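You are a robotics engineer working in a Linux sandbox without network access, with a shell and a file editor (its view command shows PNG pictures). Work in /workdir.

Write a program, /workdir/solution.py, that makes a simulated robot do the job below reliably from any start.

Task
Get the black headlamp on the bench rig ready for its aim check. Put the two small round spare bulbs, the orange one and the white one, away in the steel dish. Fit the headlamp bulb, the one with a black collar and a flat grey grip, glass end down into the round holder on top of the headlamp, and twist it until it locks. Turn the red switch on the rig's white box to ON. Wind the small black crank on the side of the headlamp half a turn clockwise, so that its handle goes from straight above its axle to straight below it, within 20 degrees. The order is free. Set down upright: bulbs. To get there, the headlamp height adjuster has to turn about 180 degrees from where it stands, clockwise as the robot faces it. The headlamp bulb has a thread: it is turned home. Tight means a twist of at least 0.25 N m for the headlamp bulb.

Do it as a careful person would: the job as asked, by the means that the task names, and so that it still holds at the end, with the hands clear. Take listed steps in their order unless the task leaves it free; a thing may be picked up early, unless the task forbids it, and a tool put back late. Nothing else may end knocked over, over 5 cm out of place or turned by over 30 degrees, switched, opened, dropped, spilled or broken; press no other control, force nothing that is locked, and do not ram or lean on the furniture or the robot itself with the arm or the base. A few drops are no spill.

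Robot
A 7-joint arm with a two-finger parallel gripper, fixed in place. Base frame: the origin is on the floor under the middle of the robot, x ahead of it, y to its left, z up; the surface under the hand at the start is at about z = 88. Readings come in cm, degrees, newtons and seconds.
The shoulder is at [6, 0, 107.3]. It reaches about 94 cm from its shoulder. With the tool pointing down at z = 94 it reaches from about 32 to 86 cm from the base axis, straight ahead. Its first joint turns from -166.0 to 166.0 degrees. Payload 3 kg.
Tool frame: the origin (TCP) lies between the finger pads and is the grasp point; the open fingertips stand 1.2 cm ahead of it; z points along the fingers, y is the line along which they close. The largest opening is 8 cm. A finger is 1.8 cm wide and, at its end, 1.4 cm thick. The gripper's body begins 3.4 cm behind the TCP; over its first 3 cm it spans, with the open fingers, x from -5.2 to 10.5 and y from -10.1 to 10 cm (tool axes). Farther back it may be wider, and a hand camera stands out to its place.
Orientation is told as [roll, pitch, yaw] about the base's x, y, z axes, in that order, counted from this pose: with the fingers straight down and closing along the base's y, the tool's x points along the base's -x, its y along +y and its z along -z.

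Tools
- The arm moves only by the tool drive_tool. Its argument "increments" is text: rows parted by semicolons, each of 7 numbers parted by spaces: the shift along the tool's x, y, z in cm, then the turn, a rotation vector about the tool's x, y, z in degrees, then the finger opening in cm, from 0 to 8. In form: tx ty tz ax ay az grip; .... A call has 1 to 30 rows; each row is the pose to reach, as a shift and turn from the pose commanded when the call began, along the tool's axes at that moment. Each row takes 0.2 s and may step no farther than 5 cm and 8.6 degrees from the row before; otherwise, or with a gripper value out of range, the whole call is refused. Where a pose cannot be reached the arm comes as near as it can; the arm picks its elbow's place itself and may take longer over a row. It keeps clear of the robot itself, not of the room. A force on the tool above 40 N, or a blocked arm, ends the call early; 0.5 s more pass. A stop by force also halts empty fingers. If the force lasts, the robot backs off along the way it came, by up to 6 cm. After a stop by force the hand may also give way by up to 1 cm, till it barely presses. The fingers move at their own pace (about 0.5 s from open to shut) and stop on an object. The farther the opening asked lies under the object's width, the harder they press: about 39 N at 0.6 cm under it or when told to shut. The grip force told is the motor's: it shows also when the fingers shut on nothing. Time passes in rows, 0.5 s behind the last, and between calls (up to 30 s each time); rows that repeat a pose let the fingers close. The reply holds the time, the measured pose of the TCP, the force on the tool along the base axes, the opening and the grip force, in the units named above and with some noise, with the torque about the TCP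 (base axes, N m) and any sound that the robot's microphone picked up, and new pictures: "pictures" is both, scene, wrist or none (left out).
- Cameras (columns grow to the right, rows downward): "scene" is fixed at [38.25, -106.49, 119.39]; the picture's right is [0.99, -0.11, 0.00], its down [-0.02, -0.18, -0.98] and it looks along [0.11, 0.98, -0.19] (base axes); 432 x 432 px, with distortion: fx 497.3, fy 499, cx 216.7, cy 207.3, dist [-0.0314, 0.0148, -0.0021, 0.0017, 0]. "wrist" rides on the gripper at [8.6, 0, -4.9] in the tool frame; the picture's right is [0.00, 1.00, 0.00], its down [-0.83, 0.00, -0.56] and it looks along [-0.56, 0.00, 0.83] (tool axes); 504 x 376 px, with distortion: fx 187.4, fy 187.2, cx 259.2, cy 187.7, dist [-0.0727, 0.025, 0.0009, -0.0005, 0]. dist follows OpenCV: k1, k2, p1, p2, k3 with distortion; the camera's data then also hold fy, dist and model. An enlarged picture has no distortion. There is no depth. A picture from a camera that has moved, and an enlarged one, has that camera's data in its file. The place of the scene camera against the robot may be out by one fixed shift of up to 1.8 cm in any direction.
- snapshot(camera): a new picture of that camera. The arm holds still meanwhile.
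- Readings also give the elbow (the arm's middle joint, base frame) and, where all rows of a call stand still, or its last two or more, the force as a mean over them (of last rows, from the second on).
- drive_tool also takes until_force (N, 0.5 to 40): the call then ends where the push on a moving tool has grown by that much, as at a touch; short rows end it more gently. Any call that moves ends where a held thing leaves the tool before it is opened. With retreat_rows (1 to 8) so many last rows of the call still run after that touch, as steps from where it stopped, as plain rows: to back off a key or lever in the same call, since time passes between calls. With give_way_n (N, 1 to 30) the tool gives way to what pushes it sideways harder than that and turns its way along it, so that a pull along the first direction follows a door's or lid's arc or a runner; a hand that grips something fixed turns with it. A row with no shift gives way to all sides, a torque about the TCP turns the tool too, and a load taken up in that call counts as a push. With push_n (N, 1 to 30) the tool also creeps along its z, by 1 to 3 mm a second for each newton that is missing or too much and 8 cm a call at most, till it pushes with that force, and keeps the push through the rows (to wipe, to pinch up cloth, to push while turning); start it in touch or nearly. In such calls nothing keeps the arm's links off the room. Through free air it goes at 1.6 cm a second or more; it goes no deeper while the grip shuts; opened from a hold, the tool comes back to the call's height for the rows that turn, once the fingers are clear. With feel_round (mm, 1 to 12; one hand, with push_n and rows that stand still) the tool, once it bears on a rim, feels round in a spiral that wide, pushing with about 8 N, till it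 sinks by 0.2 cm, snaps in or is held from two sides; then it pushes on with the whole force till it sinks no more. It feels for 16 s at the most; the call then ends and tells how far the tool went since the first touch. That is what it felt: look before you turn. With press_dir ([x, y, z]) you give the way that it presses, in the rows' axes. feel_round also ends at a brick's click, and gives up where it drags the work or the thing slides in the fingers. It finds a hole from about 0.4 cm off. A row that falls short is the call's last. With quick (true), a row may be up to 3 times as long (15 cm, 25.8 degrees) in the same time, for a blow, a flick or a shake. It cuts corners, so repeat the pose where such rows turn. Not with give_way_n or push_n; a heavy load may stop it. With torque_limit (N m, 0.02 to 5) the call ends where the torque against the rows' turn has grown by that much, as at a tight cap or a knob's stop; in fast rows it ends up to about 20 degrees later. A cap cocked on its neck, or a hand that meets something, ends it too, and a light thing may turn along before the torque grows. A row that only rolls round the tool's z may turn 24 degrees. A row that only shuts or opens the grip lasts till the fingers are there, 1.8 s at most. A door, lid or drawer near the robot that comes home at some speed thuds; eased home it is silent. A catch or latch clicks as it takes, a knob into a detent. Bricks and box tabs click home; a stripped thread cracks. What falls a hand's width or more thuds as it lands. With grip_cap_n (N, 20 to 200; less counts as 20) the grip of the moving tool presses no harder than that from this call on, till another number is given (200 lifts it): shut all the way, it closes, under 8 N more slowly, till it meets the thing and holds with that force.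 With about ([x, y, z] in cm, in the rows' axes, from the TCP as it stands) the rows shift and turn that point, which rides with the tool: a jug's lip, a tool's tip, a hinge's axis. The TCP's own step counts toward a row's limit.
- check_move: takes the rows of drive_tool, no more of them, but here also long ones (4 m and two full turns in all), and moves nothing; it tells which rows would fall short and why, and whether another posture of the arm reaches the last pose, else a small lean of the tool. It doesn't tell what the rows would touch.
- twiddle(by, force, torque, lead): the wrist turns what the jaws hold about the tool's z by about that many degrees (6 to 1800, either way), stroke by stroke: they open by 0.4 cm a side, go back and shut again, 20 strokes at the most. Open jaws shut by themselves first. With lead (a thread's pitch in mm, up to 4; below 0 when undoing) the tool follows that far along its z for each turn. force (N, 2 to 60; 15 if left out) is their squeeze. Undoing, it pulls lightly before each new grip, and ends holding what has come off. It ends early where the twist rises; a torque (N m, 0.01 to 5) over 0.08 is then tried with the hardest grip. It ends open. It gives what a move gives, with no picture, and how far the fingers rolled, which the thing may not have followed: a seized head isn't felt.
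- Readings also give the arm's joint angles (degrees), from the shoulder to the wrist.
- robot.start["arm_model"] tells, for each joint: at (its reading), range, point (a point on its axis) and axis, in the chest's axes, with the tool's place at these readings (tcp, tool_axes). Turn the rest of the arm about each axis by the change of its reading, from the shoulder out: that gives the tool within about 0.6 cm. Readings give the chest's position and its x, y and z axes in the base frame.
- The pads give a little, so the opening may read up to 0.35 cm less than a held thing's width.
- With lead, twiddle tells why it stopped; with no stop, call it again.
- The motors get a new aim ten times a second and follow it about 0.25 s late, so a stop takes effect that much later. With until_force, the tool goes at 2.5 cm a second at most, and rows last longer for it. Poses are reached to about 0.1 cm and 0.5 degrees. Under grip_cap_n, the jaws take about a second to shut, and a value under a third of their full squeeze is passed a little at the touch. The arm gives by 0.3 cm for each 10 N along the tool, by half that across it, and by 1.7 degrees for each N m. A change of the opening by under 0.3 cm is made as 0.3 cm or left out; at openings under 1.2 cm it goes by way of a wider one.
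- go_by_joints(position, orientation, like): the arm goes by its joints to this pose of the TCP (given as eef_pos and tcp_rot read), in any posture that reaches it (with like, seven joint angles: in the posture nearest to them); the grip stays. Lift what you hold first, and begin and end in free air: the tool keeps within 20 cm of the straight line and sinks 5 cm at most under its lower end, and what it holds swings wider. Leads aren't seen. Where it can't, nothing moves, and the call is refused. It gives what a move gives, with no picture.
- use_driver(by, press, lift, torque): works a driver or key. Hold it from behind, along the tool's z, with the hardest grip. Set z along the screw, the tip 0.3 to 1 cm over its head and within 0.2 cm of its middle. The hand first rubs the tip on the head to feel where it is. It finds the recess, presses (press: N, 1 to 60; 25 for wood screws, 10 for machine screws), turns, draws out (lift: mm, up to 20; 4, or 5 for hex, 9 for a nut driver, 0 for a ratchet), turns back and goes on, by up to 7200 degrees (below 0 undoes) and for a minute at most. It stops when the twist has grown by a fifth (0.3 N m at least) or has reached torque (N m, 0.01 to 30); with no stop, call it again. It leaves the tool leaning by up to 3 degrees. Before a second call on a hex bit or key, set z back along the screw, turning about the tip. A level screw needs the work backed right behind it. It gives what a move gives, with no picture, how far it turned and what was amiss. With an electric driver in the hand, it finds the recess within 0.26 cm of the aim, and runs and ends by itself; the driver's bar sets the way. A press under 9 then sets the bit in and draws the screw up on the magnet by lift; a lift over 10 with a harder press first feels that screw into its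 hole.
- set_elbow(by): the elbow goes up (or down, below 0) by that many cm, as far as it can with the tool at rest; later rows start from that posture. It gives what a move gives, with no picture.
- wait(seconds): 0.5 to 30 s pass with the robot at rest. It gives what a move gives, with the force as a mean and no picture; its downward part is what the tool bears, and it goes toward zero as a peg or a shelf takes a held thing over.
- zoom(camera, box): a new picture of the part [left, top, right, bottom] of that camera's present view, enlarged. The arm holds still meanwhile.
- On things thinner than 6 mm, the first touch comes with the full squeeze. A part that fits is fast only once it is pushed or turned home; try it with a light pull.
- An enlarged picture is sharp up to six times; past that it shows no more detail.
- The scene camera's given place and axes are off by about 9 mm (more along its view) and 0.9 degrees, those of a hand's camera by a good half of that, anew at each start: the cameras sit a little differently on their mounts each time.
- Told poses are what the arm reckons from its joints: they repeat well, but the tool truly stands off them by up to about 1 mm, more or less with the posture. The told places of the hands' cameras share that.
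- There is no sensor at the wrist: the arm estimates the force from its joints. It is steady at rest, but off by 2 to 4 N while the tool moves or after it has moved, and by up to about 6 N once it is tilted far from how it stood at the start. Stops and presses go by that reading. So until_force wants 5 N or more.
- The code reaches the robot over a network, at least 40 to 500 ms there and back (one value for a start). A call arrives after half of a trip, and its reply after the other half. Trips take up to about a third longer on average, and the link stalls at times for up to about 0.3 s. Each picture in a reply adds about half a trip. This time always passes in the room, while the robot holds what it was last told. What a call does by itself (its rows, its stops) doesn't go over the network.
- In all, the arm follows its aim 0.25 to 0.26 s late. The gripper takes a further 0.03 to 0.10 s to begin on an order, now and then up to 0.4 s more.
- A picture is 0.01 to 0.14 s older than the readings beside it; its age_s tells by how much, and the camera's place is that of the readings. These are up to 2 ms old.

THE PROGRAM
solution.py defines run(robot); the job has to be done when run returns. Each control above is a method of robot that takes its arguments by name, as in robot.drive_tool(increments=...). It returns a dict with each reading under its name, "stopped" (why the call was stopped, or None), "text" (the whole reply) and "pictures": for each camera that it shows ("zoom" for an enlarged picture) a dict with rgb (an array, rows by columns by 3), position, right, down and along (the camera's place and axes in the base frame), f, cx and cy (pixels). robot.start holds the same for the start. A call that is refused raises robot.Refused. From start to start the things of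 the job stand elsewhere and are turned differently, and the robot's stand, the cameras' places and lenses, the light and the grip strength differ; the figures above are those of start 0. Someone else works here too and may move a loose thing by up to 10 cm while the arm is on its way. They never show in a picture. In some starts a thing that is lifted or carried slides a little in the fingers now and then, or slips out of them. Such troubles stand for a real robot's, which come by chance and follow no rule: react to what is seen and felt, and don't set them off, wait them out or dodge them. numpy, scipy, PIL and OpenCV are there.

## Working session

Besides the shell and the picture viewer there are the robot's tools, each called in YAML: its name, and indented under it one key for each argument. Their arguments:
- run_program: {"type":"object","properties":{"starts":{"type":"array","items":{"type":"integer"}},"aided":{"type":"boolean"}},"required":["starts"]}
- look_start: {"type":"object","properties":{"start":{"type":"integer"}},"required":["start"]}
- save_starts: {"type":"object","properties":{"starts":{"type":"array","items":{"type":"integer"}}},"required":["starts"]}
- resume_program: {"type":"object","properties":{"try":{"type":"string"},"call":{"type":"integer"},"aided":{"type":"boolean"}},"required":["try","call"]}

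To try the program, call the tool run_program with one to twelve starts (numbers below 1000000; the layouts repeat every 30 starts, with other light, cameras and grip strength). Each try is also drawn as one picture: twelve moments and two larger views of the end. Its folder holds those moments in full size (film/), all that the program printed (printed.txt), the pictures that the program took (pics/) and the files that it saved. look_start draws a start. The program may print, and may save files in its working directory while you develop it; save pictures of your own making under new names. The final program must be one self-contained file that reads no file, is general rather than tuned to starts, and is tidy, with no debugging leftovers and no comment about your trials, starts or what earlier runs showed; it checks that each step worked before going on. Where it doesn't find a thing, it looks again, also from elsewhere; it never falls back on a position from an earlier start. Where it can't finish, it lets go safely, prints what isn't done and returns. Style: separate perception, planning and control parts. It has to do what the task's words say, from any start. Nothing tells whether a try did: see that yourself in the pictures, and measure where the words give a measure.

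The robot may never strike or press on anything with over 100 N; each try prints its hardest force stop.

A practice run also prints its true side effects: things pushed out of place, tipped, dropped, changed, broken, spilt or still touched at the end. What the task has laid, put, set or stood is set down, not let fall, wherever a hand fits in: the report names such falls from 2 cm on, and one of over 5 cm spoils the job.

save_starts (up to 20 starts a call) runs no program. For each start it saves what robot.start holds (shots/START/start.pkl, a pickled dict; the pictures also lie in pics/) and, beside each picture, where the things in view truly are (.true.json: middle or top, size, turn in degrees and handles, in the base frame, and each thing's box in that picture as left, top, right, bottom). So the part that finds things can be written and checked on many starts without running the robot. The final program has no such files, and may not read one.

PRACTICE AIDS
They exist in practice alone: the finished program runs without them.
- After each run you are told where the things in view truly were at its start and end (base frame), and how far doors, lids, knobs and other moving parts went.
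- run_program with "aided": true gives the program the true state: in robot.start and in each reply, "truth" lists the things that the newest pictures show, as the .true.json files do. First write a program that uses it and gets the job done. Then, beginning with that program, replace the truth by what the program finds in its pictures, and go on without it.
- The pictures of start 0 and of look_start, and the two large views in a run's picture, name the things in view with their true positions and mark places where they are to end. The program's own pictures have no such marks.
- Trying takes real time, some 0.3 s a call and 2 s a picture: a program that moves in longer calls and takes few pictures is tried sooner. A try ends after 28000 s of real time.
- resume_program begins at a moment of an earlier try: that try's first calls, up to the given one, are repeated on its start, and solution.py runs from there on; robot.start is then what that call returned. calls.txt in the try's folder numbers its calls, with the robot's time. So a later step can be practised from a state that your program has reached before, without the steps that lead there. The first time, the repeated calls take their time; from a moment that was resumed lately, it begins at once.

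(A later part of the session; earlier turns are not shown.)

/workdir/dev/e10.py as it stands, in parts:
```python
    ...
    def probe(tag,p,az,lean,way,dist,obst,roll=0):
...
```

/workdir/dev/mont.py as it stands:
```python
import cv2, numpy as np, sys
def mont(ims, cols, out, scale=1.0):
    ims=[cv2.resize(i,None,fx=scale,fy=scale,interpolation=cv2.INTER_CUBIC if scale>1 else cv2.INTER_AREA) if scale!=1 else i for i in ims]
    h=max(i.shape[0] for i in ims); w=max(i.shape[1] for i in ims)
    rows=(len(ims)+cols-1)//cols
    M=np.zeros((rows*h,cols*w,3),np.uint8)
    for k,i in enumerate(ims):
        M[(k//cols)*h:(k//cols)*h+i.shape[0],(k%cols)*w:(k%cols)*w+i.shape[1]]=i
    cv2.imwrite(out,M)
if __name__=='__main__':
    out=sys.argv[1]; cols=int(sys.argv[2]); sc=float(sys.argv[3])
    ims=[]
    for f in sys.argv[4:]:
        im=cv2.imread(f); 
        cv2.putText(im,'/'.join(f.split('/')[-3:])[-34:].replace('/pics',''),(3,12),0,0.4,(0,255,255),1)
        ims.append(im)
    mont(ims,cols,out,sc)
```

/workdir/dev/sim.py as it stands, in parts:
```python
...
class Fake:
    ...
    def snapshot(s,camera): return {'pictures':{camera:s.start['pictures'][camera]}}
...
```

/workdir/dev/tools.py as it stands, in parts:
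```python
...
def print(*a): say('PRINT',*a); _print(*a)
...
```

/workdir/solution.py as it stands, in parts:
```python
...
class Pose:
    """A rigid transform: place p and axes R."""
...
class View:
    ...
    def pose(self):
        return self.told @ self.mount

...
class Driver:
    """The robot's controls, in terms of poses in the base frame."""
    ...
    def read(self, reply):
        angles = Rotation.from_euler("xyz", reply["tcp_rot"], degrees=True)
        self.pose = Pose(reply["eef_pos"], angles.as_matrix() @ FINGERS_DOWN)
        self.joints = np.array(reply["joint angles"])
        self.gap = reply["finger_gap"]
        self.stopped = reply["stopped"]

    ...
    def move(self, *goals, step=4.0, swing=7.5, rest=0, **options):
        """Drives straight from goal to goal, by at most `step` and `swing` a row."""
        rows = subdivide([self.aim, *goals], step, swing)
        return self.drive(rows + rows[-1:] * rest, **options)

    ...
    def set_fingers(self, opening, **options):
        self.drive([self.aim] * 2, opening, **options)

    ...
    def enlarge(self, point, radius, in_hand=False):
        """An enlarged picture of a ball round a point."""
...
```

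run_program:
  starts: [250,251,252,253,254,255,256,257,258,259]

```text
start 250: the program ran to its end; ended at 1056 s after 700 calls; force stops 0; side effects: headlamp bulb tipped; headlamp bulb on the floor; picture: runs/055_start250/film.png
truly, at the start (base frame, cm): indicator bulb middle [44.0, 13.6, 89.2], turned -9.0 degrees; steel parts dish middle [55.8, 2.8, 90.1], turned 30.0 degrees; brake light bulb middle [50.8, 30.2, 89.2], turned -43.0 degrees; headlamp bulb holder middle [65.1, 50.9, 106.4], turned 135.0 degrees; headlamp rig switch middle [78.3, 16.0, 96.0], turned to 0.0 degrees (shut 0.0, open 90.0); headlamp height adjuster middle [54.2, 38.6, 101.3], turned to -0.0 degrees (shut 0.0, open 360.0); headlamp bulb middle [46.0, 24.7, 91.1], turned -45.0 degrees
truly, at the end (base frame, cm): indicator bulb middle [52.5, 2.9, 90.6], turned 0.0 degrees; steel parts dish middle [55.8, 2.8, 90.1], turned 30.0 degrees; brake light bulb middle [58.3, 2.6, 90.6], turned -179.0 degrees; headlamp bulb holder middle [65.1, 50.9, 106.4], turned 135.0 degrees; headlamp rig switch middle [78.3, 16.1, 96.0], turned to 90.0 degrees (shut 0.0, open 90.0); headlamp height adjuster middle [54.1, 38.6, 96.7], turned to 180.5 degrees (shut 0.0, open 360.0); headlamp reflector middle [69.8, 42.3, 99.0], turned to 0.2 degrees (shut 0.0, open 360.0)
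truly, parts that move: headlamp rig switch turns from 0 (shut) to 90 (open) degrees: 0 at the start, 0 to 90 on the way, 90 at the end; headlamp height adjuster turns from 0 (shut) to 360 (open) degrees: -0 at the start, -1.7 to 180.5 on the way, 180.5 at the end; belt tension knob turns from 0 (shut) to 90 (open) degrees: -0 at the start, -0 to -0 on the way, -0 at the end; alternator load dial turns from 0 (shut) to 120 (open) degrees: 0 at the start, 0 to 0 on the way, 0 at the end; alternator rig switch turns from 0 (shut) to 90 (open) degrees: 0 at the start, 0 to 0 on the way, 0 at the end; headlamp reflector turns from 0 (shut) to 360 (open) degrees: -0 at the start, -0 to 0.2 on the way, 0.2 at the end; battery load tester load 10 s button slides from 0 (shut) to 6 (open) mm: -0 at the start, -0 to -0 on the way, -0 at the end; rig alternator pulley turns from 0 (shut) to 360 (open) degrees: 0 at the start, 0 to 0 on the way, 0 at the end
Trying to fit the headlamp bulb: the headlamp bulb slipped out of the fingers.
Trying to fit the headlamp bulb: the fallen bulb slipped out of the fingers.
Trying to fit the headlamp bulb: the headlamp bulb was not found.
Trying to fit the headlamp bulb: the headlamp bulb was not found.
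Trying to fit the headlamp bulb: the headlamp bulb was not found.
Trying to fit the headlamp bulb: the headlamp bulb was not found.
Trying to fit the headlamp bulb: the headlamp bulb was not found.
Trying to fit the headlamp bulb: the headlamp bulb was not found.
Trying to fit the headlamp bulb: the headlamp bulb was not found.
Not done: fit the headlamp bulb.

start 251: the program ran to its end; ended at 362 s after 191 calls; force stops 0; side effects: none; picture: runs/055_start251/film.png
truly, at the start (base frame, cm): indicator bulb middle [49.1, 14.7, 89.2], turned -162.0 degrees; steel parts dish middle [68.7, 5.4, 90.1], turned -6.0 degrees; brake light bulb middle [34.8, 44.1, 89.2], turned -46.0 degrees; headlamp bulb holder middle [61.5, 47.4, 106.4], turned 135.0 degrees; headlamp rig switch middle [74.7, 12.5, 96.0], turned to 0.0 degrees (shut 0.0, open 90.0); headlamp height adjuster middle [50.6, 35.1, 101.3], turned to -0.0 degrees (shut 0.0, open 360.0); headlamp bulb middle [42.4, 21.2, 91.1], turned -45.0 degrees; headlamp reflector middle [66.2, 38.8, 99.0], turned to -0.0 degrees (shut 0.0, open 360.0)
truly, at the end (base frame, cm): indicator bulb middle [65.7, 3.8, 90.6], turned 29.0 degrees; steel parts dish middle [68.7, 5.4, 90.1], turned -6.0 degrees; brake light bulb middle [71.1, 6.9, 90.6], turned -152.0 degrees; headlamp bulb holder middle [61.5, 47.4, 106.4], turned 135.0 degrees; headlamp rig switch middle [74.7, 12.5, 96.0], turned to 90.0 degrees (shut 0.0, open 90.0); headlamp height adjuster middle [50.6, 35.1, 96.7], turned to 182.5 degrees (shut 0.0, open 360.0); headlamp bulb middle [61.5, 47.4, 108.4], turned -175.0 degrees; headlamp reflector middle [66.2, 38.8, 99.0], turned to 0.2 degrees (shut 0.0, open 360.0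)
truly, parts that move: headlamp rig switch turns from 0 (shut) to 90 (open) degrees: 0 at the start, 0 to 90 on the way, 90 at the end; headlamp height adjuster turns from 0 (shut) to 360 (open) degrees: -0 at the start, -1.8 to 182.5 on the way, 182.5 at the end; headlamp reflector turns from 0 (shut) to 360 (open) degrees: -0 at the start, -0 to 0.2 on the way, 0.2 at the end; battery load tester load 10 s button slides from 0 (shut) to 6 (open) mm: -0 at the start, -0 to -0 on the way, -0 at the end; pulley drawer slides from 0 (shut) to 400 (open) mm: 0 at the start, 0 to 0 on the way, 0 at the end; alternator load dial turns from 0 (shut) to 120 (open) degrees: 0 at the start, 0 to 0 on the way, 0 at the end; belt tension knob turns from 0 (shut) to 90 (open) degrees: -0 at the start, -0 to -0 on the way, -0 at the end; alternator rig switch turns from 0 (shut) to 90 (open) degrees: 0 at the start, 0 to 0 on the way, 0 at the end
The headlamp is ready for its aim check.

start 252: the program ran to its end; ended at 330 s after 187 calls; force stops 0; side effects: none; picture: runs/055_start252/film.png
truly, at the start (base frame, cm): indicator bulb middle [11.8, -50.7, 89.2], turned -6.0 degrees; steel parts dish middle [3.6, -66.1, 90.1], turned -153.0 degrees; brake light bulb middle [43.8, -14.3, 89.2], turned -30.0 degrees; headlamp bulb holder middle [47.4, -68.6, 106.4], turned 45.0 degrees; headlamp rig switch middle [12.5, -81.8, 96.0], turned to 0.0 degrees (shut 0.0, open 90.0); headlamp height adjuster middle [35.1, -57.7, 101.3], turned to -0.0 degrees (shut 0.0, open 360.0); belt tension knob middle [57.1, -30.2, 106.0], turned to -0.0 degrees (shut 0.0, open 90.0); alternator load dial middle [50.3, -36.9, 97.0], turned to 0.0 degrees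 (shut 0.0, open 120.0); alternator rig switch middle [57.1, -30.2, 97.0], turned to 0.0 degrees (shut 0.0, open 90.0); headlamp bulb middle [21.2, -49.5, 91.1], turned -135.0 degrees
truly, at the end (base frame, cm): indicator bulb middle [5.1, -68.6, 90.6], turned 118.0 degrees; steel parts dish middle [3.6, -66.1, 90.1], turned -153.0 degrees; brake light bulb middle [2.2, -63.4, 90.6], turned -61.0 degrees; headlamp bulb holder middle [47.4, -68.6, 106.4], turned 45.0 degrees; headlamp rig switch middle [12.5, -81.8, 96.0], turned to 90.0 degrees (shut 0.0, open 90.0); headlamp height adjuster middle [35.1, -57.7, 96.7], turned to 180.3 degrees (shut 0.0, open 360.0); headlamp bulb middle [47.4, -68.6, 108.4], turned 86.0 degrees; headlamp reflector middle [38.8, -73.3, 99.0], turned to 0.2 degrees (shut 0.0, open 360.0)
truly, parts that move: headlamp rig switch turns from 0 (shut) to 90 (open) degrees: 0 at the start, 0 to 90 on the way, 90 at the end; headlamp height adjuster turns from 0 (shut) to 360 (open) degrees: -0 at the start, -0 to 180.3 on the way, 180.3 at the end; belt tension knob turns from 0 (shut) to 90 (open) degrees: -0 at the start, -0 to -0 on the way, -0 at the end; alternator load dial turns from 0 (shut) to 120 (open) degrees: 0 at the start, 0 to 0 on the way, 0 at the end; alternator rig switch turns from 0 (shut) to 90 (open) degrees: 0 at the start, 0 to 0 on the way, 0 at the end; headlamp reflector turns from 0 (shut) to 360 (open) degrees: -0 at the start, -0 to 0.2 on the way, 0.2 at the end; battery load tester load 10 s button slides from 0 (shut) to 6 (open) mm: -0 at the start, -0 to -0 on the way, -0 at the end; pulley drawer slides from 0 (shut) to 400 (open) mm: 0 at the start, 0 to 0 on the way, 0 at the end
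The headlamp is ready for its aim check.

start 253: the program ran to its end; ended at 297 s after 181 calls; force stops 0; side effects: none; picture: runs/055_start253/film.png
truly, at the start (base frame, cm): indicator bulb middle [53.2, 17.0, 89.2], turned -96.0 degrees; steel parts dish middle [61.7, 6.1, 90.1], turned 156.0 degrees; brake light bulb middle [32.0, 21.4, 89.2], turned -86.0 degrees; headlamp bulb holder middle [65.1, 43.8, 106.4], turned 135.0 degrees; headlamp rig switch middle [78.3, 9.0, 96.0], turned to 0.0 degrees (shut 0.0, open 90.0); headlamp height adjuster middle [54.2, 31.5, 101.3], turned to -0.0 degrees (shut 0.0, open 360.0); headlamp bulb middle [46.0, 17.7, 91.1], turned -45.0 degrees
truly, at the end (base frame, cm): indicator bulb middle [64.3, 4.5, 90.6], turned 148.0 degrees; steel parts dish middle [61.7, 6.1, 90.1], turned 156.0 degrees; brake light bulb middle [58.7, 6.1, 90.6], turned -1.0 degrees; headlamp bulb holder middle [65.1, 43.8, 106.4], turned 135.0 degrees; headlamp rig switch middle [78.3, 9.0, 96.0], turned to 90.0 degrees (shut 0.0, open 90.0); headlamp height adjuster middle [54.1, 31.6, 96.7], turned to 181.0 degrees (shut 0.0, open 360.0); headlamp bulb middle [65.1, 43.8, 108.4], turned -175.0 degrees; headlamp reflector middle [69.8, 35.3, 99.0], turned to 0.2 degrees (shut 0.0, open 360.0)
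truly, parts that move: headlamp rig switch turns from 0 (shut) to 90 (open) degrees: 0 at the start, 0 to 90 on the way, 90 at the end; headlamp height adjuster turns from 0 (shut) to 360 (open) degrees: -0 at the start, -0.3 to 181 on the way, 181 at the end; headlamp reflector turns from 0 (shut) to 360 (open) degrees: -0 at the start, -0 to 0.2 on the way, 0.2 at the end; battery load tester load 10 s button slides from 0 (shut) to 6 (open) mm: -0 at the start, -0 to -0 on the way, -0 at the end; alternator load dial turns from 0 (shut) to 120 (open) degrees: 0 at the start, 0 to 0 on the way, 0 at the end; belt tension knob turns from 0 (shut) to 90 (open) degrees: -0 at the start, -0 to -0 on the way, -0 at the end; alternator rig switch turns from 0 (shut) to 90 (open) degrees: 0 at the start, 0 to 0 on the way, 0 at the end; rig alternator pulley turns from 0 (shut) to 360 (open) degrees: 0 at the start, 0 to 0 on the way, 0 at the end
The headlamp is ready for its aim check.

start 254: the program ran to its end; ended at 344 s after 188 calls; force stops 0; side effects: none; picture: runs/055_start254/film.png
truly, at the start (base frame, cm): indicator bulb middle [26.6, 33.9, 89.2], turned -38.0 degrees; steel parts dish middle [71.4, -2.8, 90.1], turned 117.0 degrees; brake light bulb middle [15.4, 36.2, 89.2], turned -155.0 degrees; headlamp bulb holder middle [72.1, 43.8, 106.4], turned 135.0 degrees; headlamp rig switch middle [85.4, 9.0, 96.0], turned to 0.0 degrees (shut 0.0, open 90.0); headlamp height adjuster middle [61.2, 31.5, 101.3], turned to -0.0 degrees (shut 0.0, open 360.0); belt tension knob middle [33.7, 53.5, 106.0], turned to -0.0 degrees (shut 0.0, open 90.0); alternator load dial middle [40.5, 46.8, 97.0], turned to 0.0 degrees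 (shut 0.0, open 120.0); headlamp bulb middle [53.0, 17.7, 91.1], turned -45.0 degrees; alternator rig switch middle [33.7, 53.5, 97.0], turned to 0.0 degrees (shut 0.0, open 90.0)
truly, at the end (base frame, cm): indicator bulb middle [68.4, -4.3, 90.6], turned 29.0 degrees; steel parts dish middle [71.4, -2.8, 90.1], turned 117.0 degrees; brake light bulb middle [74.6, -2.9, 90.6], turned 179.0 degrees; headlamp bulb holder middle [72.1, 43.8, 106.4], turned 135.0 degrees; headlamp rig switch middle [85.3, 9.0, 96.0], turned to 90.0 degrees (shut 0.0, open 90.0); headlamp height adjuster middle [61.2, 31.6, 96.7], turned to 180.8 degrees (shut 0.0, open 360.0); headlamp bulb middle [72.1, 43.8, 108.4], turned 179.0 degrees; headlamp reflector middle [76.8, 35.3, 99.0], turned to 0.2 degrees (shut 0.0, open 360.0)
truly, parts that move: headlamp rig switch turns from 0 (shut) to 90 (open) degrees: 0 at the start, 0 to 90 on the way, 90 at the end; headlamp height adjuster turns from 0 (shut) to 360 (open) degrees: -0 at the start, -0.7 to 180.8 on the way, 180.8 at the end; belt tension knob turns from 0 (shut) to 90 (open) degrees: -0 at the start, -0 to -0 on the way, -0 at the end; alternator load dial turns from 0 (shut) to 120 (open) degrees: 0 at the start, 0 to 0 on the way, 0 at the end; alternator rig switch turns from 0 (shut) to 90 (open) degrees: 0 at the start, 0 to 0 on the way, 0 at the end; headlamp reflector turns from 0 (shut) to 360 (open) degrees: -0 at the start, -0 to 0.2 on the way, 0.2 at the end; battery load tester load 10 s button slides from 0 (shut) to 6 (open) mm: -0 at the start, -0 to -0 on the way, -0 at the end; rig alternator pulley turns from 0 (shut) to 360 (open) degrees: 0 at the start, 0 to 0 on the way, 0 at the end
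The headlamp is ready for its aim check.

start 255: the program ran to its end; ended at 292 s after 191 calls; force stops 0; side effects: none; picture: runs/055_start255/film.png
truly, at the start (base frame, cm): indicator bulb middle [27.4, 45.2, 89.2], turned 101.0 degrees; steel parts dish middle [46.3, 49.1, 90.1], turned 93.0 degrees; brake light bulb middle [15.2, 32.3, 89.2], turned -162.0 degrees; headlamp bulb holder middle [15.0, 77.0, 106.4], turned -180.0 degrees; headlamp rig switch middle [49.0, 61.7, 96.0], turned to 0.0 degrees (shut 0.0, open 90.0); headlamp height adjuster middle [16.0, 60.6, 101.3], turned to -0.0 degrees (shut 0.0, open 360.0); belt tension knob middle [-19.0, 56.7, 106.0], turned to -0.0 degrees (shut 0.0, open 90.0); alternator load dial middle [-9.5, 56.7, 97.0], turned to 0.0 degrees (shut 0.0, open 120.0); alternator rig switch middle [-19.0, 56.7, 97.0], turned to 0.0 degrees (shut 0.0, open 90.0); headlamp bulb middle [20.0, 45.0, 91.1], turned 0.0 degrees
truly, at the end (base frame, cm): indicator bulb middle [43.0, 49.1, 90.6], turned 0.0 degrees; steel parts dish middle [46.3, 49.1, 90.1], turned 94.0 degrees; brake light bulb middle [49.2, 50.6, 90.6], turned -151.0 degrees; headlamp bulb holder middle [15.0, 77.0, 106.4], turned -180.0 degrees; headlamp rig switch middle [49.0, 61.7, 96.0], turned to 90.0 degrees (shut 0.0, open 90.0); headlamp height adjuster middle [16.0, 60.6, 96.7], turned to 181.1 degrees (shut 0.0, open 360.0); headlamp bulb middle [15.0, 77.0, 108.4], turned -130.0 degrees; headlamp reflector middle [24.4, 74.3, 99.0], turned to 0.2 degrees (shut 0.0, open 360.0)
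truly, parts that move: headlamp rig switch turns from 0 (shut) to 90 (open) degrees: 0 at the start, 0 to 90 on the way, 90 at the end; headlamp height adjuster turns from 0 (shut) to 360 (open) degrees: -0 at the start, -1.4 to 181.1 on the way, 181.1 at the end; belt tension knob turns from 0 (shut) to 90 (open) degrees: -0 at the start, -0 to -0 on the way, -0 at the end; alternator load dial turns from 0 (shut) to 120 (open) degrees: 0 at the start, 0 to 0 on the way, 0 at the end; alternator rig switch turns from 0 (shut) to 90 (open) degrees: 0 at the start, 0 to 0 on the way, 0 at the end; headlamp reflector turns from 0 (shut) to 360 (open) degrees: -0 at the start, -0 to 0.2 on the way, 0.2 at the end; pulley drawer slides from 0 (shut) to 400 (open) mm: 0 at the start, 0 to 0 on the way, 0 at the end; rig alternator pulley turns from 0 (shut) to 360 (open) degrees: 0 at the start, 0 to 0 on the way, 0 at the end
The headlamp is ready for its aim check.

start 256: the program ran to its end; ended at 304 s after 200 calls; force stops 0; side effects: none; picture: runs/055_start256/film.png
truly, at the start (base frame, cm): indicator bulb middle [31.5, 33.5, 89.2], turned -74.0 degrees; steel parts dish middle [59.8, 7.3, 90.1], turned -11.0 degrees; brake light bulb middle [29.8, 54.2, 89.2], turned -20.0 degrees; headlamp bulb holder middle [65.1, 58.0, 106.4], turned 135.0 degrees; headlamp rig switch middle [78.3, 23.1, 96.0], turned to 0.0 degrees (shut 0.0, open 90.0); headlamp height adjuster middle [54.2, 45.7, 101.3], turned to -0.0 degrees (shut 0.0, open 360.0); headlamp bulb middle [46.0, 31.8, 91.1], turned -45.0 degrees; headlamp reflector middle [69.8, 49.4, 99.0], turned to -0.0 degrees (shut 0.0, open 360.0)
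truly, at the end (base frame, cm): indicator bulb middle [62.2, 8.8, 90.6], turned -151.0 degrees; steel parts dish middle [59.8, 7.3, 90.1], turned -11.0 degrees; brake light bulb middle [57.6, 7.1, 90.6], turned 137.0 degrees; headlamp bulb holder middle [65.1, 58.0, 106.4], turned 135.0 degrees; headlamp rig switch middle [78.3, 23.1, 96.0], turned to 90.0 degrees (shut 0.0, open 90.0); headlamp height adjuster middle [54.1, 45.7, 96.7], turned to 181.0 degrees (shut 0.0, open 360.0); headlamp bulb middle [65.1, 58.0, 108.4], turned -176.0 degrees; headlamp reflector middle [69.8, 49.4, 99.0], turned to 0.2 degrees (shut 0.0, open 360.0)
truly, parts that move: headlamp rig switch turns from 0 (shut) to 90 (open) degrees: 0 at the start, 0 to 90 on the way, 90 at the end; headlamp height adjuster turns from 0 (shut) to 360 (open) degrees: -0 at the start, -0.4 to 181 on the way, 181 at the end; headlamp reflector turns from 0 (shut) to 360 (open) degrees: -0 at the start, -0 to 0.2 on the way, 0.2 at the end; battery load tester load 10 s button slides from 0 (shut) to 6 (open) mm: -0 at the start, -0 to -0 on the way, -0 at the end; alternator load dial turns from 0 (shut) to 120 (open) degrees: 0 at the start, 0 to 0 on the way, 0 at the end; alternator rig switch turns from 0 (shut) to 90 (open) degrees: 0 at the start, 0 to 0 on the way, 0 at the end; belt tension knob turns from 0 (shut) to 90 (open) degrees: -0 at the start, -0 to -0 on the way, -0 at the end; rig alternator pulley turns from 0 (shut) to 360 (open) degrees: 0 at the start, 0 to 0 on the way, 0 at the end
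The headlamp is ready for its aim check.

start 257: the program ran to its end; ended at 307 s after 204 calls; force stops 0; side effects: none; picture: runs/055_start257/film.png
truly, at the start (base frame, cm): indicator bulb middle [49.1, 20.9, 89.2], turned -66.0 degrees; steel parts dish middle [61.2, -21.3, 90.1], turned 163.0 degrees; brake light bulb middle [70.5, 18.9, 89.2], turned -48.0 degrees; headlamp bulb holder middle [87.0, 5.0, 106.4], turned 90.0 degrees; headlamp rig switch middle [71.7, -29.0, 96.0], turned to 0.0 degrees (shut 0.0, open 90.0); headlamp height adjuster middle [70.6, 4.0, 101.3], turned to -0.0 degrees (shut 0.0, open 360.0); belt tension knob middle [66.7, 39.0, 106.0], turned to -0.0 degrees (shut 0.0, open 90.0); alternator load dial middle [66.7, 29.5, 97.0], turned to 0.0 degrees (shut 0.0, open 120.0); alternator rig switch middle [66.7, 39.0, 97.0], turned to 0.0 degrees (shut 0.0, open 90.0)
truly, at the end (base frame, cm): indicator bulb middle [64.1, -21.2, 90.6], turned 178.0 degrees; steel parts dish middle [61.2, -21.3, 90.1], turned 163.0 degrees; brake light bulb middle [59.0, -22.2, 90.6], turned -108.0 degrees; headlamp bulb holder middle [87.0, 5.0, 106.4], turned 90.0 degrees; headlamp rig switch middle [71.7, -29.0, 96.0], turned to 90.0 degrees (shut 0.0, open 90.0); headlamp height adjuster middle [70.6, 4.0, 96.7], turned to 180.5 degrees (shut 0.0, open 360.0); headlamp bulb middle [87.0, 5.0, 108.4], turned 143.0 degrees; headlamp reflector middle [84.3, -4.4, 99.0], turned to 0.2 degrees (shut 0.0, open 360.0)
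truly, parts that move: headlamp rig switch turns from 0 (shut) to 90 (open) degrees: 0 at the start, 0 to 90 on the way, 90 at the end; headlamp height adjuster turns from 0 (shut) to 360 (open) degrees: -0 at the start, -0.9 to 180.5 on the way, 180.5 at the end; belt tension knob turns from 0 (shut) to 90 (open) degrees: -0 at the start, -0 to -0 on the way, -0 at the end; alternator load dial turns from 0 (shut) to 120 (open) degrees: 0 at the start, 0 to 0 on the way, 0 at the end; alternator rig switch turns from 0 (shut) to 90 (open) degrees: 0 at the start, 0 to 0 on the way, 0 at the end; headlamp reflector turns from 0 (shut) to 360 (open) degrees: -0 at the start, -0 to 0.2 on the way, 0.2 at the end; battery load tester load 10 s button slides from 0 (shut) to 6 (open) mm: -0 at the start, -0 to -0 on the way, -0 at the end; pulley drawer slides from 0 (shut) to 400 (open) mm: 0 at the start, 0 to 0 on the way, 0 at the end
Trying to put the orange bulb away: the fingers missed the orange bulb.
The headlamp is ready for its aim check.

start 258: the program ran to its end; ended at 303 s after 196 calls; force stops 0; side effects: none; picture: runs/055_start258/film.png
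truly, at the start (base frame, cm): indicator bulb middle [47.3, 20.2, 89.2], turned -55.0 degrees; steel parts dish middle [74.3, -0.9, 90.1], turned 114.0 degrees; brake light bulb middle [42.1, 39.1, 89.2], turned 140.0 degrees; headlamp bulb holder middle [72.1, 50.9, 106.4], turned 135.0 degrees; headlamp rig switch middle [85.4, 16.0, 96.0], turned to 0.0 degrees (shut 0.0, open 90.0); headlamp height adjuster middle [61.2, 38.6, 101.3], turned to -0.0 degrees (shut 0.0, open 360.0)
truly, at the end (base frame, cm): indicator bulb middle [71.5, 0.9, 90.6], turned -30.0 degrees; steel parts dish middle [74.3, -0.9, 90.1], turned 114.0 degrees; brake light bulb middle [77.1, -2.6, 90.6], turned 149.0 degrees; headlamp bulb holder middle [72.1, 50.9, 106.4], turned 135.0 degrees; headlamp rig switch middle [85.3, 16.1, 96.0], turned to 90.0 degrees (shut 0.0, open 90.0); headlamp height adjuster middle [61.2, 38.6, 96.7], turned to 180.2 degrees (shut 0.0, open 360.0); headlamp bulb middle [72.1, 50.9, 108.4], turned -172.0 degrees; headlamp reflector middle [76.8, 42.3, 99.0], turned to 0.2 degrees (shut 0.0, open 360.0)
truly, parts that move: headlamp rig switch turns from 0 (shut) to 90 (open) degrees: 0 at the start, 0 to 90 on the way, 90 at the end; headlamp height adjuster turns from 0 (shut) to 360 (open) degrees: -0 at the start, -0.3 to 180.2 on the way, 180.2 at the end; headlamp reflector turns from 0 (shut) to 360 (open) degrees: -0 at the start, -0 to 0.2 on the way, 0.2 at the end; battery load tester load 10 s button slides from 0 (shut) to 6 (open) mm: -0 at the start, -0 to -0 on the way, -0 at the end; pulley drawer slides from 0 (shut) to 400 (open) mm: 0 at the start, 0 to 0 on the way, 0 at the end; alternator load dial turns from 0 (shut) to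 120 (open) degrees: 0 at the start, 0 to 0 on the way, 0 at the end; belt tension knob turns from 0 (shut) to 90 (open) degrees: -0 at the start, -0 to -0 on the way, -0 at the end; alternator rig switch turns from 0 (shut) to 90 (open) degrees: 0 at the start, 0 to 0 on the way, 0 at the end
The headlamp is ready for its aim check.

start 259: the program ran to its end; ended at 369 s after 246 calls; force stops 0; side effects: none; picture: runs/055_start259/film.png
truly, at the start (base frame, cm): indicator bulb middle [13.1, 35.6, 89.2], turned -59.0 degrees; steel parts dish middle [58.4, 4.0, 90.1], turned -179.0 degrees; brake light bulb middle [12.7, 52.5, 89.2], turned 86.0 degrees; headlamp bulb holder middle [61.5, 47.4, 106.4], turned 135.0 degrees; headlamp rig switch middle [74.7, 12.5, 96.0], turned to 0.0 degrees (shut 0.0, open 90.0); headlamp height adjuster middle [50.6, 35.1, 101.3], turned to -0.0 degrees (shut 0.0, open 360.0)
truly, at the end (base frame, cm): indicator bulb middle [61.4, 3.9, 90.6], turned 179.0 degrees; steel parts dish middle [58.4, 4.0, 90.1], turned -179.0 degrees; brake light bulb middle [55.1, 4.0, 90.6], turned -2.0 degrees; headlamp bulb holder middle [61.5, 47.4, 106.4], turned 135.0 degrees; headlamp rig switch middle [74.7, 12.5, 96.0], turned to 90.0 degrees (shut 0.0, open 90.0); headlamp height adjuster middle [50.6, 35.1, 96.7], turned to 180.2 degrees (shut 0.0, open 360.0); headlamp bulb middle [61.5, 47.4, 108.4], turned -175.0 degrees; headlamp reflector middle [66.2, 38.8, 99.0], turned to 0.2 degrees (shut 0.0, open 360.0)
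truly, parts that move: headlamp rig switch turns from 0 (shut) to 90 (open) degrees: 0 at the start, 0 to 90 on the way, 90 at the end; headlamp height adjuster turns from 0 (shut) to 360 (open) degrees: -0 at the start, -0.3 to 180.2 on the way, 180.2 at the end; alternator load dial turns from 0 (shut) to 120 (open) degrees: 0 at the start, 0 to 0 on the way, 0 at the end; belt tension knob turns from 0 (shut) to 90 (open) degrees: -0 at the start, -0 to -0 on the way, -0 at the end; headlamp reflector turns from 0 (shut) to 360 (open) degrees: -0 at the start, -0 to 0.2 on the way, 0.2 at the end; battery load tester load 10 s button slides from 0 (shut) to 6 (open) mm: -0 at the start, -0 to -0 on the way, -0 at the end; alternator rig switch turns from 0 (shut) to 90 (open) degrees: 0 at the start, 0 to 0 on the way, 0 at the end; belt guard turns from 0 (shut) to 100 (open) degrees: 0 at the start, 0 to 0 on the way, 0 at the end
Trying to fit the headlamp bulb: the arm stopped on its way (the held thing left the tool; the commanded pose is now the measured one).
The headlamp is ready for its aim check.
```

```bash
cd /workdir && sed -n 30,110p runs/055_start250/calls.txt | awk '{printf "%s:%s:%s  ", $1,$2,$4} END {print ""}'; ls runs/055_start250/pics | grep png | head -70 | tr '\n' ' '; echo; sed -n 30,110p runs/055_start259/calls.txt | awk '{printf "%s:%s:%s  ", $1,$2,$4} END {print ""}'; ls runs/055_start259/pics | grep png | head -70 | tr '\n' ' '; cat src/62_pilot.py src/64_scout.py
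```

```text
30:36.1:snapshot  31:39.2:go_by_joints  32:40.4:go_by_joints  33:40.5:zoom  34:42.1:go_by_joints  35:43.7:go_by_joints  36:43.8:zoom  37:45.4:go_by_joints  38:47.5:go_by_joints  39:49.3:go_by_joints  40:49.6:zoom  41:66.7:go_by_joints  42:68.2:go_by_joints  43:68.4:zoom  44:69.8:drive_tool  45:73.5:drive_tool  46:74.7:drive_tool  47:76.7:drive_tool  48:77.7:drive_tool  49:79.9:go_by_joints  50:82.0:go_by_joints  51:82.1:snapshot  52:85.5:zoom  53:86.2:zoom  54:86.8:zoom  55:88.5:go_by_joints  56:88.7:snapshot  57:90.5:go_by_joints  58:92.2:go_by_joints  59:92.4:snapshot  60:93.9:go_by_joints  61:94.0:snapshot  62:96.2:go_by_joints  63:98.3:go_by_joints  64:98.4:snapshot  65:100.0:go_by_joints  66:101.6:go_by_joints  67:101.7:snapshot  68:103.6:go_by_joints  69:105.5:go_by_joints  70:105.6:snapshot  71:107.0:go_by_joints  72:107.1:snapshot  73:108.9:go_by_joints  74:110.6:go_by_joints  75:110.8:snapshot  76:123.1:go_by_joints  77:124.5:go_by_joints  78:124.6:zoom  79:125.2:snapshot  80:127.9:zoom  81:130.7:go_by_joints  82:131.8:go_by_joints  83:133.0:drive_tool  84:133.1:zoom  85:133.7:snapshot  86:136.2:zoom  87:136.8:zoom  88:137.1:zoom  89:138.6:drive_tool  90:142.9:drive_tool  91:144.6:drive_tool  92:147.1:drive_tool  93:149.4:go_by_joints  94:151.6:go_by_joints  95:153.8:go_by_joints  96:154.9:go_by_joints  97:161.9:drive_tool  98:162.9:drive_tool  99:164.2:drive_tool  100:166.4:drive_tool  101:167.6:go_by_joints  102:169.5:go_by_joints  103:171.4:go_by_joints  104:171.7:snapshot  105:174.3:zoom  106:174.9:zoom  107:175.4:zoom  108:177.5:go_by_joints  109:178.9:go_by_joints  110:180.0:go_by_joints  
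000_scene.png 000_wrist.png 002_wrist.png 004_wrist.png 007_wrist.png 009_wrist.png 012_wrist.png 015_wrist.png 018_wrist.png 021_wrist.png 025_wrist.png 029_wrist.png 032_wrist.png 036_wrist.png 040_zoom.png 043_zoom.png 048_zoom.png 052_zoom.png 062_wrist.png 063_zoom.png 065_zoom.png 066_zoom.png 068_wrist.png 072_wrist.png 074_wrist.png 078_wrist.png 081_wrist.png 085_wrist.png 087_wrist.png 091_wrist.png 095_zoom.png 096_wrist.png 097_zoom.png 102_zoom.png 103_wrist.png 104_zoom.png 105_zoom.png 106_zoom.png 126_wrist.png 127_zoom.png 129_zoom.png 130_zoom.png 134_zoom.png 143_wrist.png 144_zoom.png 146_zoom.png 149_wrist.png 152_wrist.png 154_wrist.png 158_wrist.png 161_wrist.png 164_wrist.png 167_wrist.png 170_wrist.png 174_zoom.png 175_wrist.png 176_zoom.png 178_zoom.png 179_wrist.png 180_zoom.png 182_zoom.png 183_wrist.png 186_wrist.png 189_wrist.png 193_wrist.png 196_wrist.png 200_wrist.png 203_wrist.png 205_zoom.png 206_wrist.png 
30:34.8:snapshot  31:38.4:go_by_joints  32:38.5:zoom  33:40.1:go_by_joints  34:41.7:go_by_joints  35:41.8:zoom  36:43.2:go_by_joints  37:44.6:go_by_joints  38:45.8:go_by_joints  39:45.9:zoom  40:62.8:go_by_joints  41:64.2:go_by_joints  42:64.3:zoom  43:65.6:drive_tool  44:69.3:drive_tool  45:70.5:drive_tool  46:72.7:drive_tool  47:73.9:go_by_joints  48:75.3:go_by_joints  49:76.4:drive_tool  50:78.2:go_by_joints  51:80.1:go_by_joints  52:80.2:snapshot  53:82.8:zoom  54:84.9:go_by_joints  55:86.2:go_by_joints  56:87.4:go_by_joints  57:88.8:drive_tool  58:88.9:zoom  59:90.4:drive_tool  60:94.5:drive_tool  61:95.7:drive_tool  62:97.9:drive_tool  63:100.7:go_by_joints  64:102.5:go_by_joints  65:104.3:go_by_joints  66:105.3:go_by_joints  67:112.0:drive_tool  68:113.0:drive_tool  69:114.2:drive_tool  70:116.3:drive_tool  71:118.6:go_by_joints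  72:120.8:go_by_joints  73:120.9:snapshot  74:123.5:zoom  75:123.8:zoom  76:127.5:go_by_joints  77:129.2:go_by_joints  78:129.3:zoom  79:130.6:drive_tool  80:134.2:drive_tool  81:135.4:drive_tool  82:137.7:drive_tool  83:139.3:go_by_joints  84:140.8:go_by_joints  85:142.3:go_by_joints  86:143.7:go_by_joints  87:143.8:zoom  88:145.8:drive_tool  89:146.8:drive_tool  90:147.8:drive_tool  91:152.4:drive_tool  92:153.4:drive_tool  93:158.1:drive_tool  94:159.9:drive_tool  95:161.5:drive_tool  96:163.1:drive_tool  97:164.7:drive_tool  98:165.7:drive_tool  99:166.8:drive_tool  100:167.8:drive_tool  101:168.8:drive_tool  102:169.8:drive_tool  103:170.8:drive_tool  104:171.8:drive_tool  105:173.5:drive_tool  106:174.9:drive_tool  107:177.7:go_by_joints  108:179.2:go_by_joints  109:180.6:go_by_joints  110:182.3:go_by_joints  
000_scene.png 000_wrist.png 002_wrist.png 004_wrist.png 007_wrist.png 009_wrist.png 011_wrist.png 015_wrist.png 017_wrist.png 021_wrist.png 025_wrist.png 028_wrist.png 032_wrist.png 036_wrist.png 038_zoom.png 042_zoom.png 047_zoom.png 051_zoom.png 063_wrist.png 064_zoom.png 071_zoom.png 090_wrist.png 091_zoom.png 092_zoom.png 096_zoom.png 107_zoom.png 137_zoom.png 147_zoom.png 148_wrist.png 150_zoom.png 156_zoom.png 157_wrist.png 158_zoom.png 160_zoom.png 161_wrist.png 162_zoom.png 170_zoom.png 182_zoom.png 183_wrist.png 184_zoom.png 185_zoom.png 186_zoom.png 189_zoom.png 190_wrist.png 194_wrist.png 195_zoom.png 198_zoom.png 199_wrist.png 200_zoom.png 201_zoom.png 202_zoom.png 210_zoom.png 211_wrist.png 212_zoom.png 213_zoom.png 216_zoom.png 229_zoom.png 234_zoom.png 269_zoom.png 272_zoom.png 273_wrist.png 274_zoom.png 275_zoom.png 277_zoom.png 278_wrist.png 279_zoom.png 280_zoom.png 

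class Pilot:
    """Takes the hand through free air to where a manoeuvre begins."""

    STRIDE = 30.0

    def __init__(self, driver, planner):
        self.driver, self.planner = driver, planner

    def begin(self, manoeuvres, purpose):
        """Chooses a manoeuvre, and goes to its stage in the posture from which it can be done."""
        driver, planner = self.driver, self.planner
        manoeuvre = planner.choose(manoeuvres)
        if manoeuvre is None:
            raise Cramped(f"the hand has no room to {purpose}")
        route = planner.route(driver.joints, manoeuvre.joints, max(driver.opening, driver.gap), driver.load)
        if route is None:
            planner.snags.append(manoeuvre.stage)
            raise Failed(f"there is no clear way to {purpose}")
        stops = [joints for a, b in itertools.pairwise(route)
                 for joints in np.linspace(a, b, int(joint_distance(a, b) / self.STRIDE) + 2)[1:]]
        for joints in stops[:-1]:
            self.swing(joints, planner.arm.chain(joints)[0])
        self.swing(manoeuvre.joints, manoeuvre.stage)
        return manoeuvre

    def swing(self, joints, goal):
        links = self.planner.arm.link_spheres
        self.driver.swing(joints, goal)
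        if np.abs(links(self.driver.joints) - links(joints)).max() > 5:
            raise Failed("the arm took another posture than it was asked to")

def find_bearings(driver):
    """Looks out from high up till the rig is seen; tells roughly where it stands."""
    views = [driver.lens]
    for pose in lookouts(driver.pose):
        if driver.move(pose):
            views.append(driver.look())
        if len(views) > 3:
            rig, quality = find_rig(views)
            if quality > 0.39:
                return rig
    raise Failed("the rig was not found")


class Scout:
    """Moves the hand camera about, and keeps the model of the room up to date."""

    def __init__(self, pilot):
        self.pilot, self.driver, self.room = pilot, pilot.driver, pilot.planner.room
        self.surveys = 0

    def go(self, station):
        self.pilot.begin(stations(self.room.rig, station, max(self.driver.gap, self.driver.opening)), "look")

    def survey(self, tour=SURVEY):
        """Pictures from a tour of stations, and from somewhat other places each time."""
        aside = (0, 6, -6)[self.surveys % 3]
        self.surveys += tour is SURVEY
        views = []
        for place, azimuth, lean in tour:
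            with contextlib.suppress(Failed):
                self.go((place + aside * Y, azimuth, lean))
                views.append(self.driver.look())
        return views or [self.driver.look()]

    def set_up(self):
        """Calibrates the camera, measures the rig and finds the loose things."""
        driver, room, views = self.driver, self.room, []
        for _ in range(3):
            latest = self.survey()
            views = views[-4:] + latest
            if calibrate_mount(views, room.rig) < 40:
                continue
            driver.mount = views[0].mount
            room.set_rig(find_rig(views)[0])
            holder = [self.close_up(station, HOLDER_TOP * Z, 4.0) for station in (OVER_CRANK, OVER_HOLDER)]
            rig = measure_rig(room.rig, [self.close_up(BEFORE_SWITCH, SWITCH_AXLE, 6.0)], holder)
            if rig is not None:
                room.set_rig(rig)
                for name in (*SPARES, "dish", "headlamp bulb"):
                    self.note(name, find(name, latest, room))
                return
        raise Failed("the rig could not be measured")

    def close_up(self, station, point, radius):
        self.go(station)
        return self.driver.enlarge(self.room.rig(point), radius)

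    def note(self, name, sightings):
        """Puts the first of the sightings of a thing into the model; tells whether there is one."""
        for form in forms(name):
            self.room.remove(form)
        if sightings:
            self.room.put(sightings[0].name, sightings[0].pose)
        return bool(sightings)

    def close_look(self, guess):
        corners = guess.pose(np.vstack([part.corners for part in KINDS[guess.name].parts]))
        middle = corners.mean(0)
        view = self.driver.enlarge(middle, np.linalg.norm(corners - middle, axis=1).max() + 1.5)
        return recognise(guess, [view], self.room)

    def glance(self, name):
        """Looks for a thing from where the hand is: first at its last place, then all round."""
        room = self.room
        seen = [self.close_look(Sighting(form, room.things[form])) for form in forms(name) if form in room.things]
        if not any(sighting and sighting.quality > SURE_FIT for sighting in seen):
            seen += map(self.close_look, find(name, [self.driver.look()], room))
        return self.note(name, best_first(filter(None, seen)))

    def look_down(self, name, place):
        with contextlib.suppress(Failed):
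            self.go(station_over(self.room.rig, place))
        return self.glance(name)

    def search(self, name):
        """Finds a thing anew: from over the place where it last was, else on the whole bench."""
        if name in self.room.last_places and self.look_down(name, self.room.last_places[name]):
            return
        for tour in (SURVEY, OUTSKIRTS):
            for sighting in find(name, self.survey(tour), self.room):
                self.note(name, [sighting])
                if self.look_down(name, sighting.pose.p):
                    return
        raise Failed(f"the {name} was not found")

    def locate(self, name):
        """The form in which a thing lies about; it is searched for if that is not known."""
        if self.room.things.keys().isdisjoint(forms(name)):
            self.search(name)
        return next(form for form in forms(name) if form in self.room.things)

    def bulb_in_hand(self, held):
        """How the headlamp bulb now sits in the fingers, or None."""
        driver = self.driver
        return held_bulb(driver.enlarge((driver.pose @ held)(3 * Z), 4.5, in_hand=True), driver.pose, held)

    def read_angle(self, what, station, part, axle, angles):
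        """How far a part stands turned about its axle; it is looked at from up to three places."""
        place, azimuth, lean = station
        reach = np.linalg.norm(part.corners, axis=1).max()
        for aside in (0, 4, -4):
            view = self.close_up((place + aside * Y, azimuth, lean), axle - 3 * X, max(reach - 3, 5))
            angle = axle_angle([view], part, self.room.rig @ Pose(axle), angles)
            if angle is not None:
                return angle
        raise Failed(f"the {what} could not be made out")

    def switch_angle(self):
        return self.read_angle("switch", BEFORE_SWITCH, POINTER, SWITCH_AXLE, (SWITCH_OFF, -15, 15, SWITCH_ON))

    def crank_angle(self):
        room = self.room
        angle = self.read_angle("crank", OVER_CRANK, HANDLE, CRANK_AXLE, room.crank + np.arange(-30, 31, 15))
        room.set_crank(room.crank + wrap(angle - room.crank))
        return room.crank
```

View /workdir/runs/055_start250/film.png

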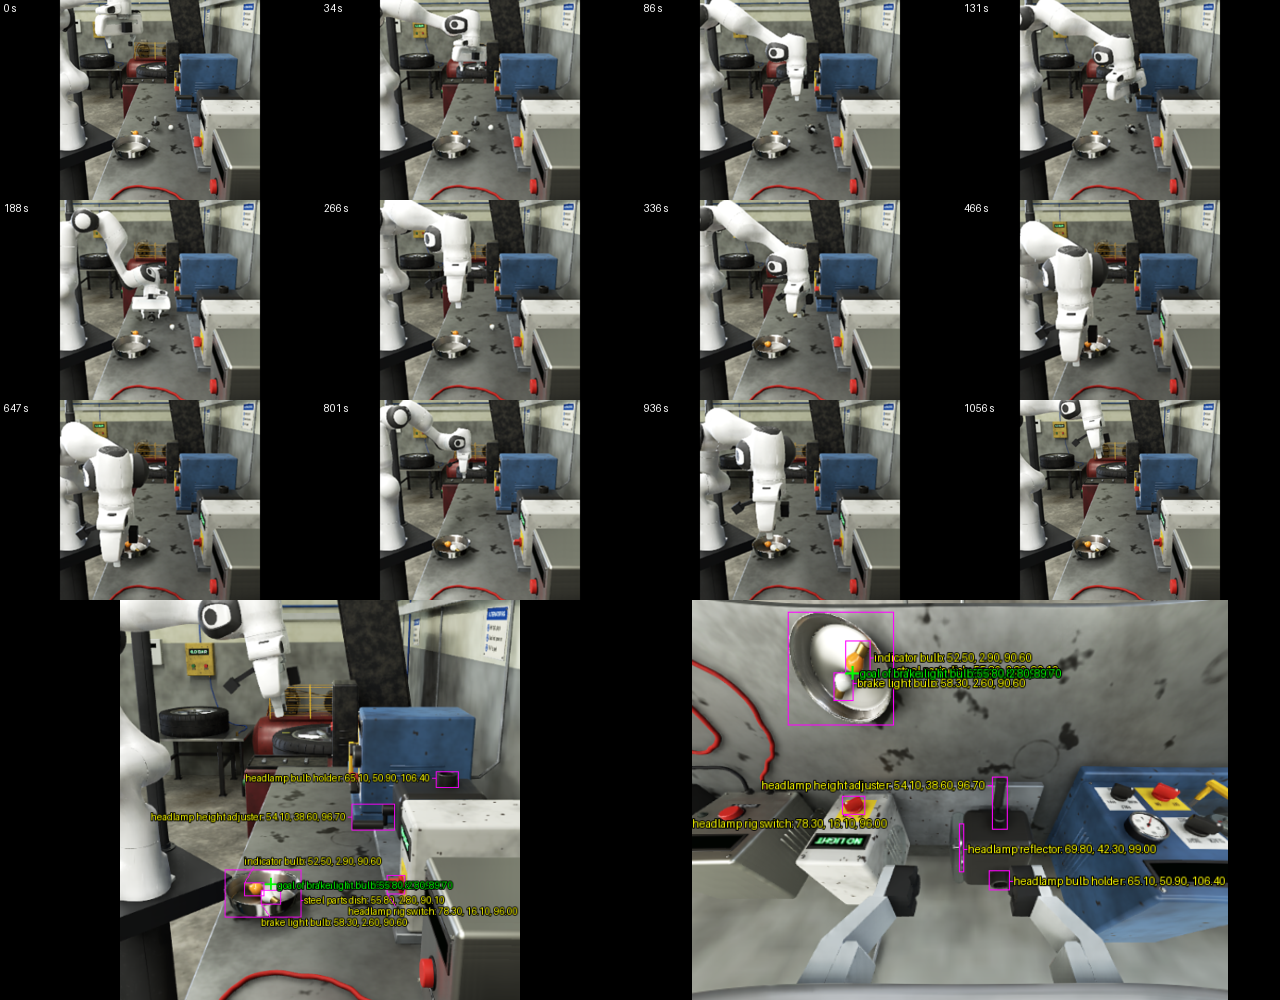

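```bash
cd /workdir && sed -n 108,126p runs/055_start250/calls.txt | awk '{printf "%s:%s:%s  ", $1,$2,$4} END {print ""}'; python3 dev/mont.py /tmp/m.png 4 0.75 runs/055_start250/pics/{062_wrist,063_zoom,065_zoom,097_zoom,102_zoom,104_zoom,126_wrist,127_zoom,129_zoom,134_zoom,143_wrist,144_zoom}.png
```

```text
108:177.5:go_by_joints  109:178.9:go_by_joints  110:180.0:go_by_joints  111:180.2:zoom  112:181.7:drive_tool  113:187.9:drive_tool  114:189.2:drive_tool  115:191.3:drive_tool  116:192.4:drive_tool  117:193.8:go_by_joints  118:195.2:go_by_joints  119:195.3:snapshot  120:198.0:zoom  121:198.2:zoom  122:200.8:go_by_joints  123:202.8:go_by_joints  124:202.9:snapshot  125:204.7:go_by_joints  126:206.4:go_by_joints  
```

View /tmp/m.png

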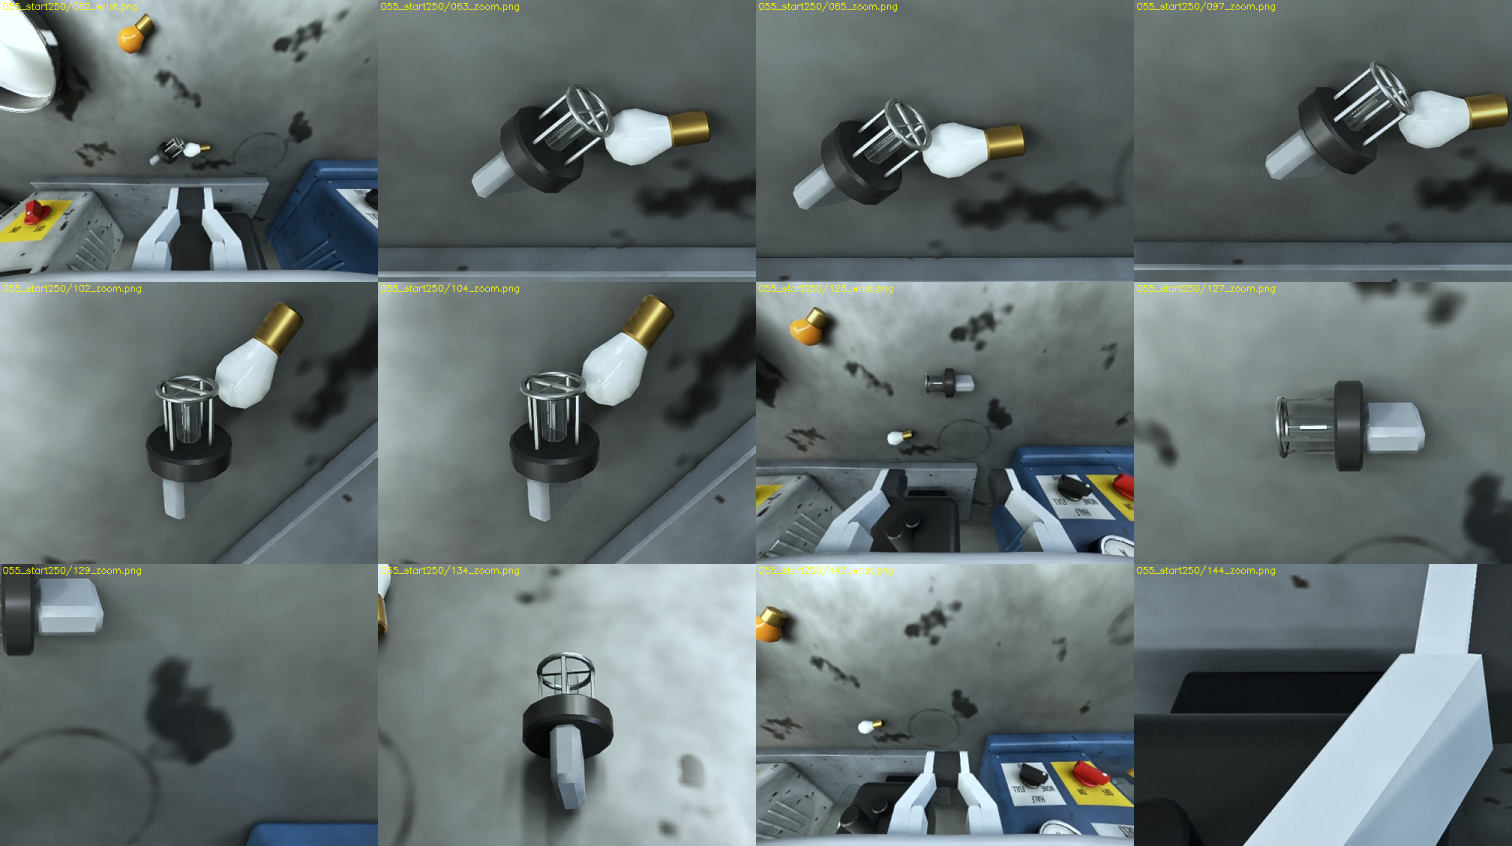

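```bash
cd /workdir && cat > /tmp/probe.py <<'EOF'

def run(robot):
    r = robot.snapshot(camera='wrist')
    robot.start = dict(robot.start, pictures=r['pictures'])
    driver = Driver(robot)
    def state(tag):
        r = robot.snapshot(camera='wrist'); r2 = robot.snapshot(camera='scene')
        T = {t['name']: t for t in (r2['truth'] + r['truth'])} if isinstance(r['truth'], list) else {t['name']: t for t in r2['truth']['things'] + r['truth']['things']}
        t = T.get('headlamp bulb')
        print(tag, r['eef_pos'], r['tcp_rot'], 'gap', r['finger_gap'], r['finger_force'], r['ft_force'], t and {k: t[k] for k in t if k not in ('box', 'name', 'handles')})
    state('begin')
    driver.enlarge(driver.pose.p, 4, True)
    driver.set_fingers(0, grip_cap_n=200); state('shut')
    driver.enlarge(driver.pose.p, 4, True)
    for k in range(4):
        driver.move(driver.aim @ Pose(-2 * Z), step=1.1); print(driver.stopped); state('up%d' % k)
        driver.enlarge(driver.pose.p, 4, True)
EOF
python3 - <<'EOF'
s=open('/workdir/dev/good_046.py').read()
open('/workdir/solution.py','w').write(s+open('/tmp/probe.py').read())
EOF
```

```text
(no output)
```

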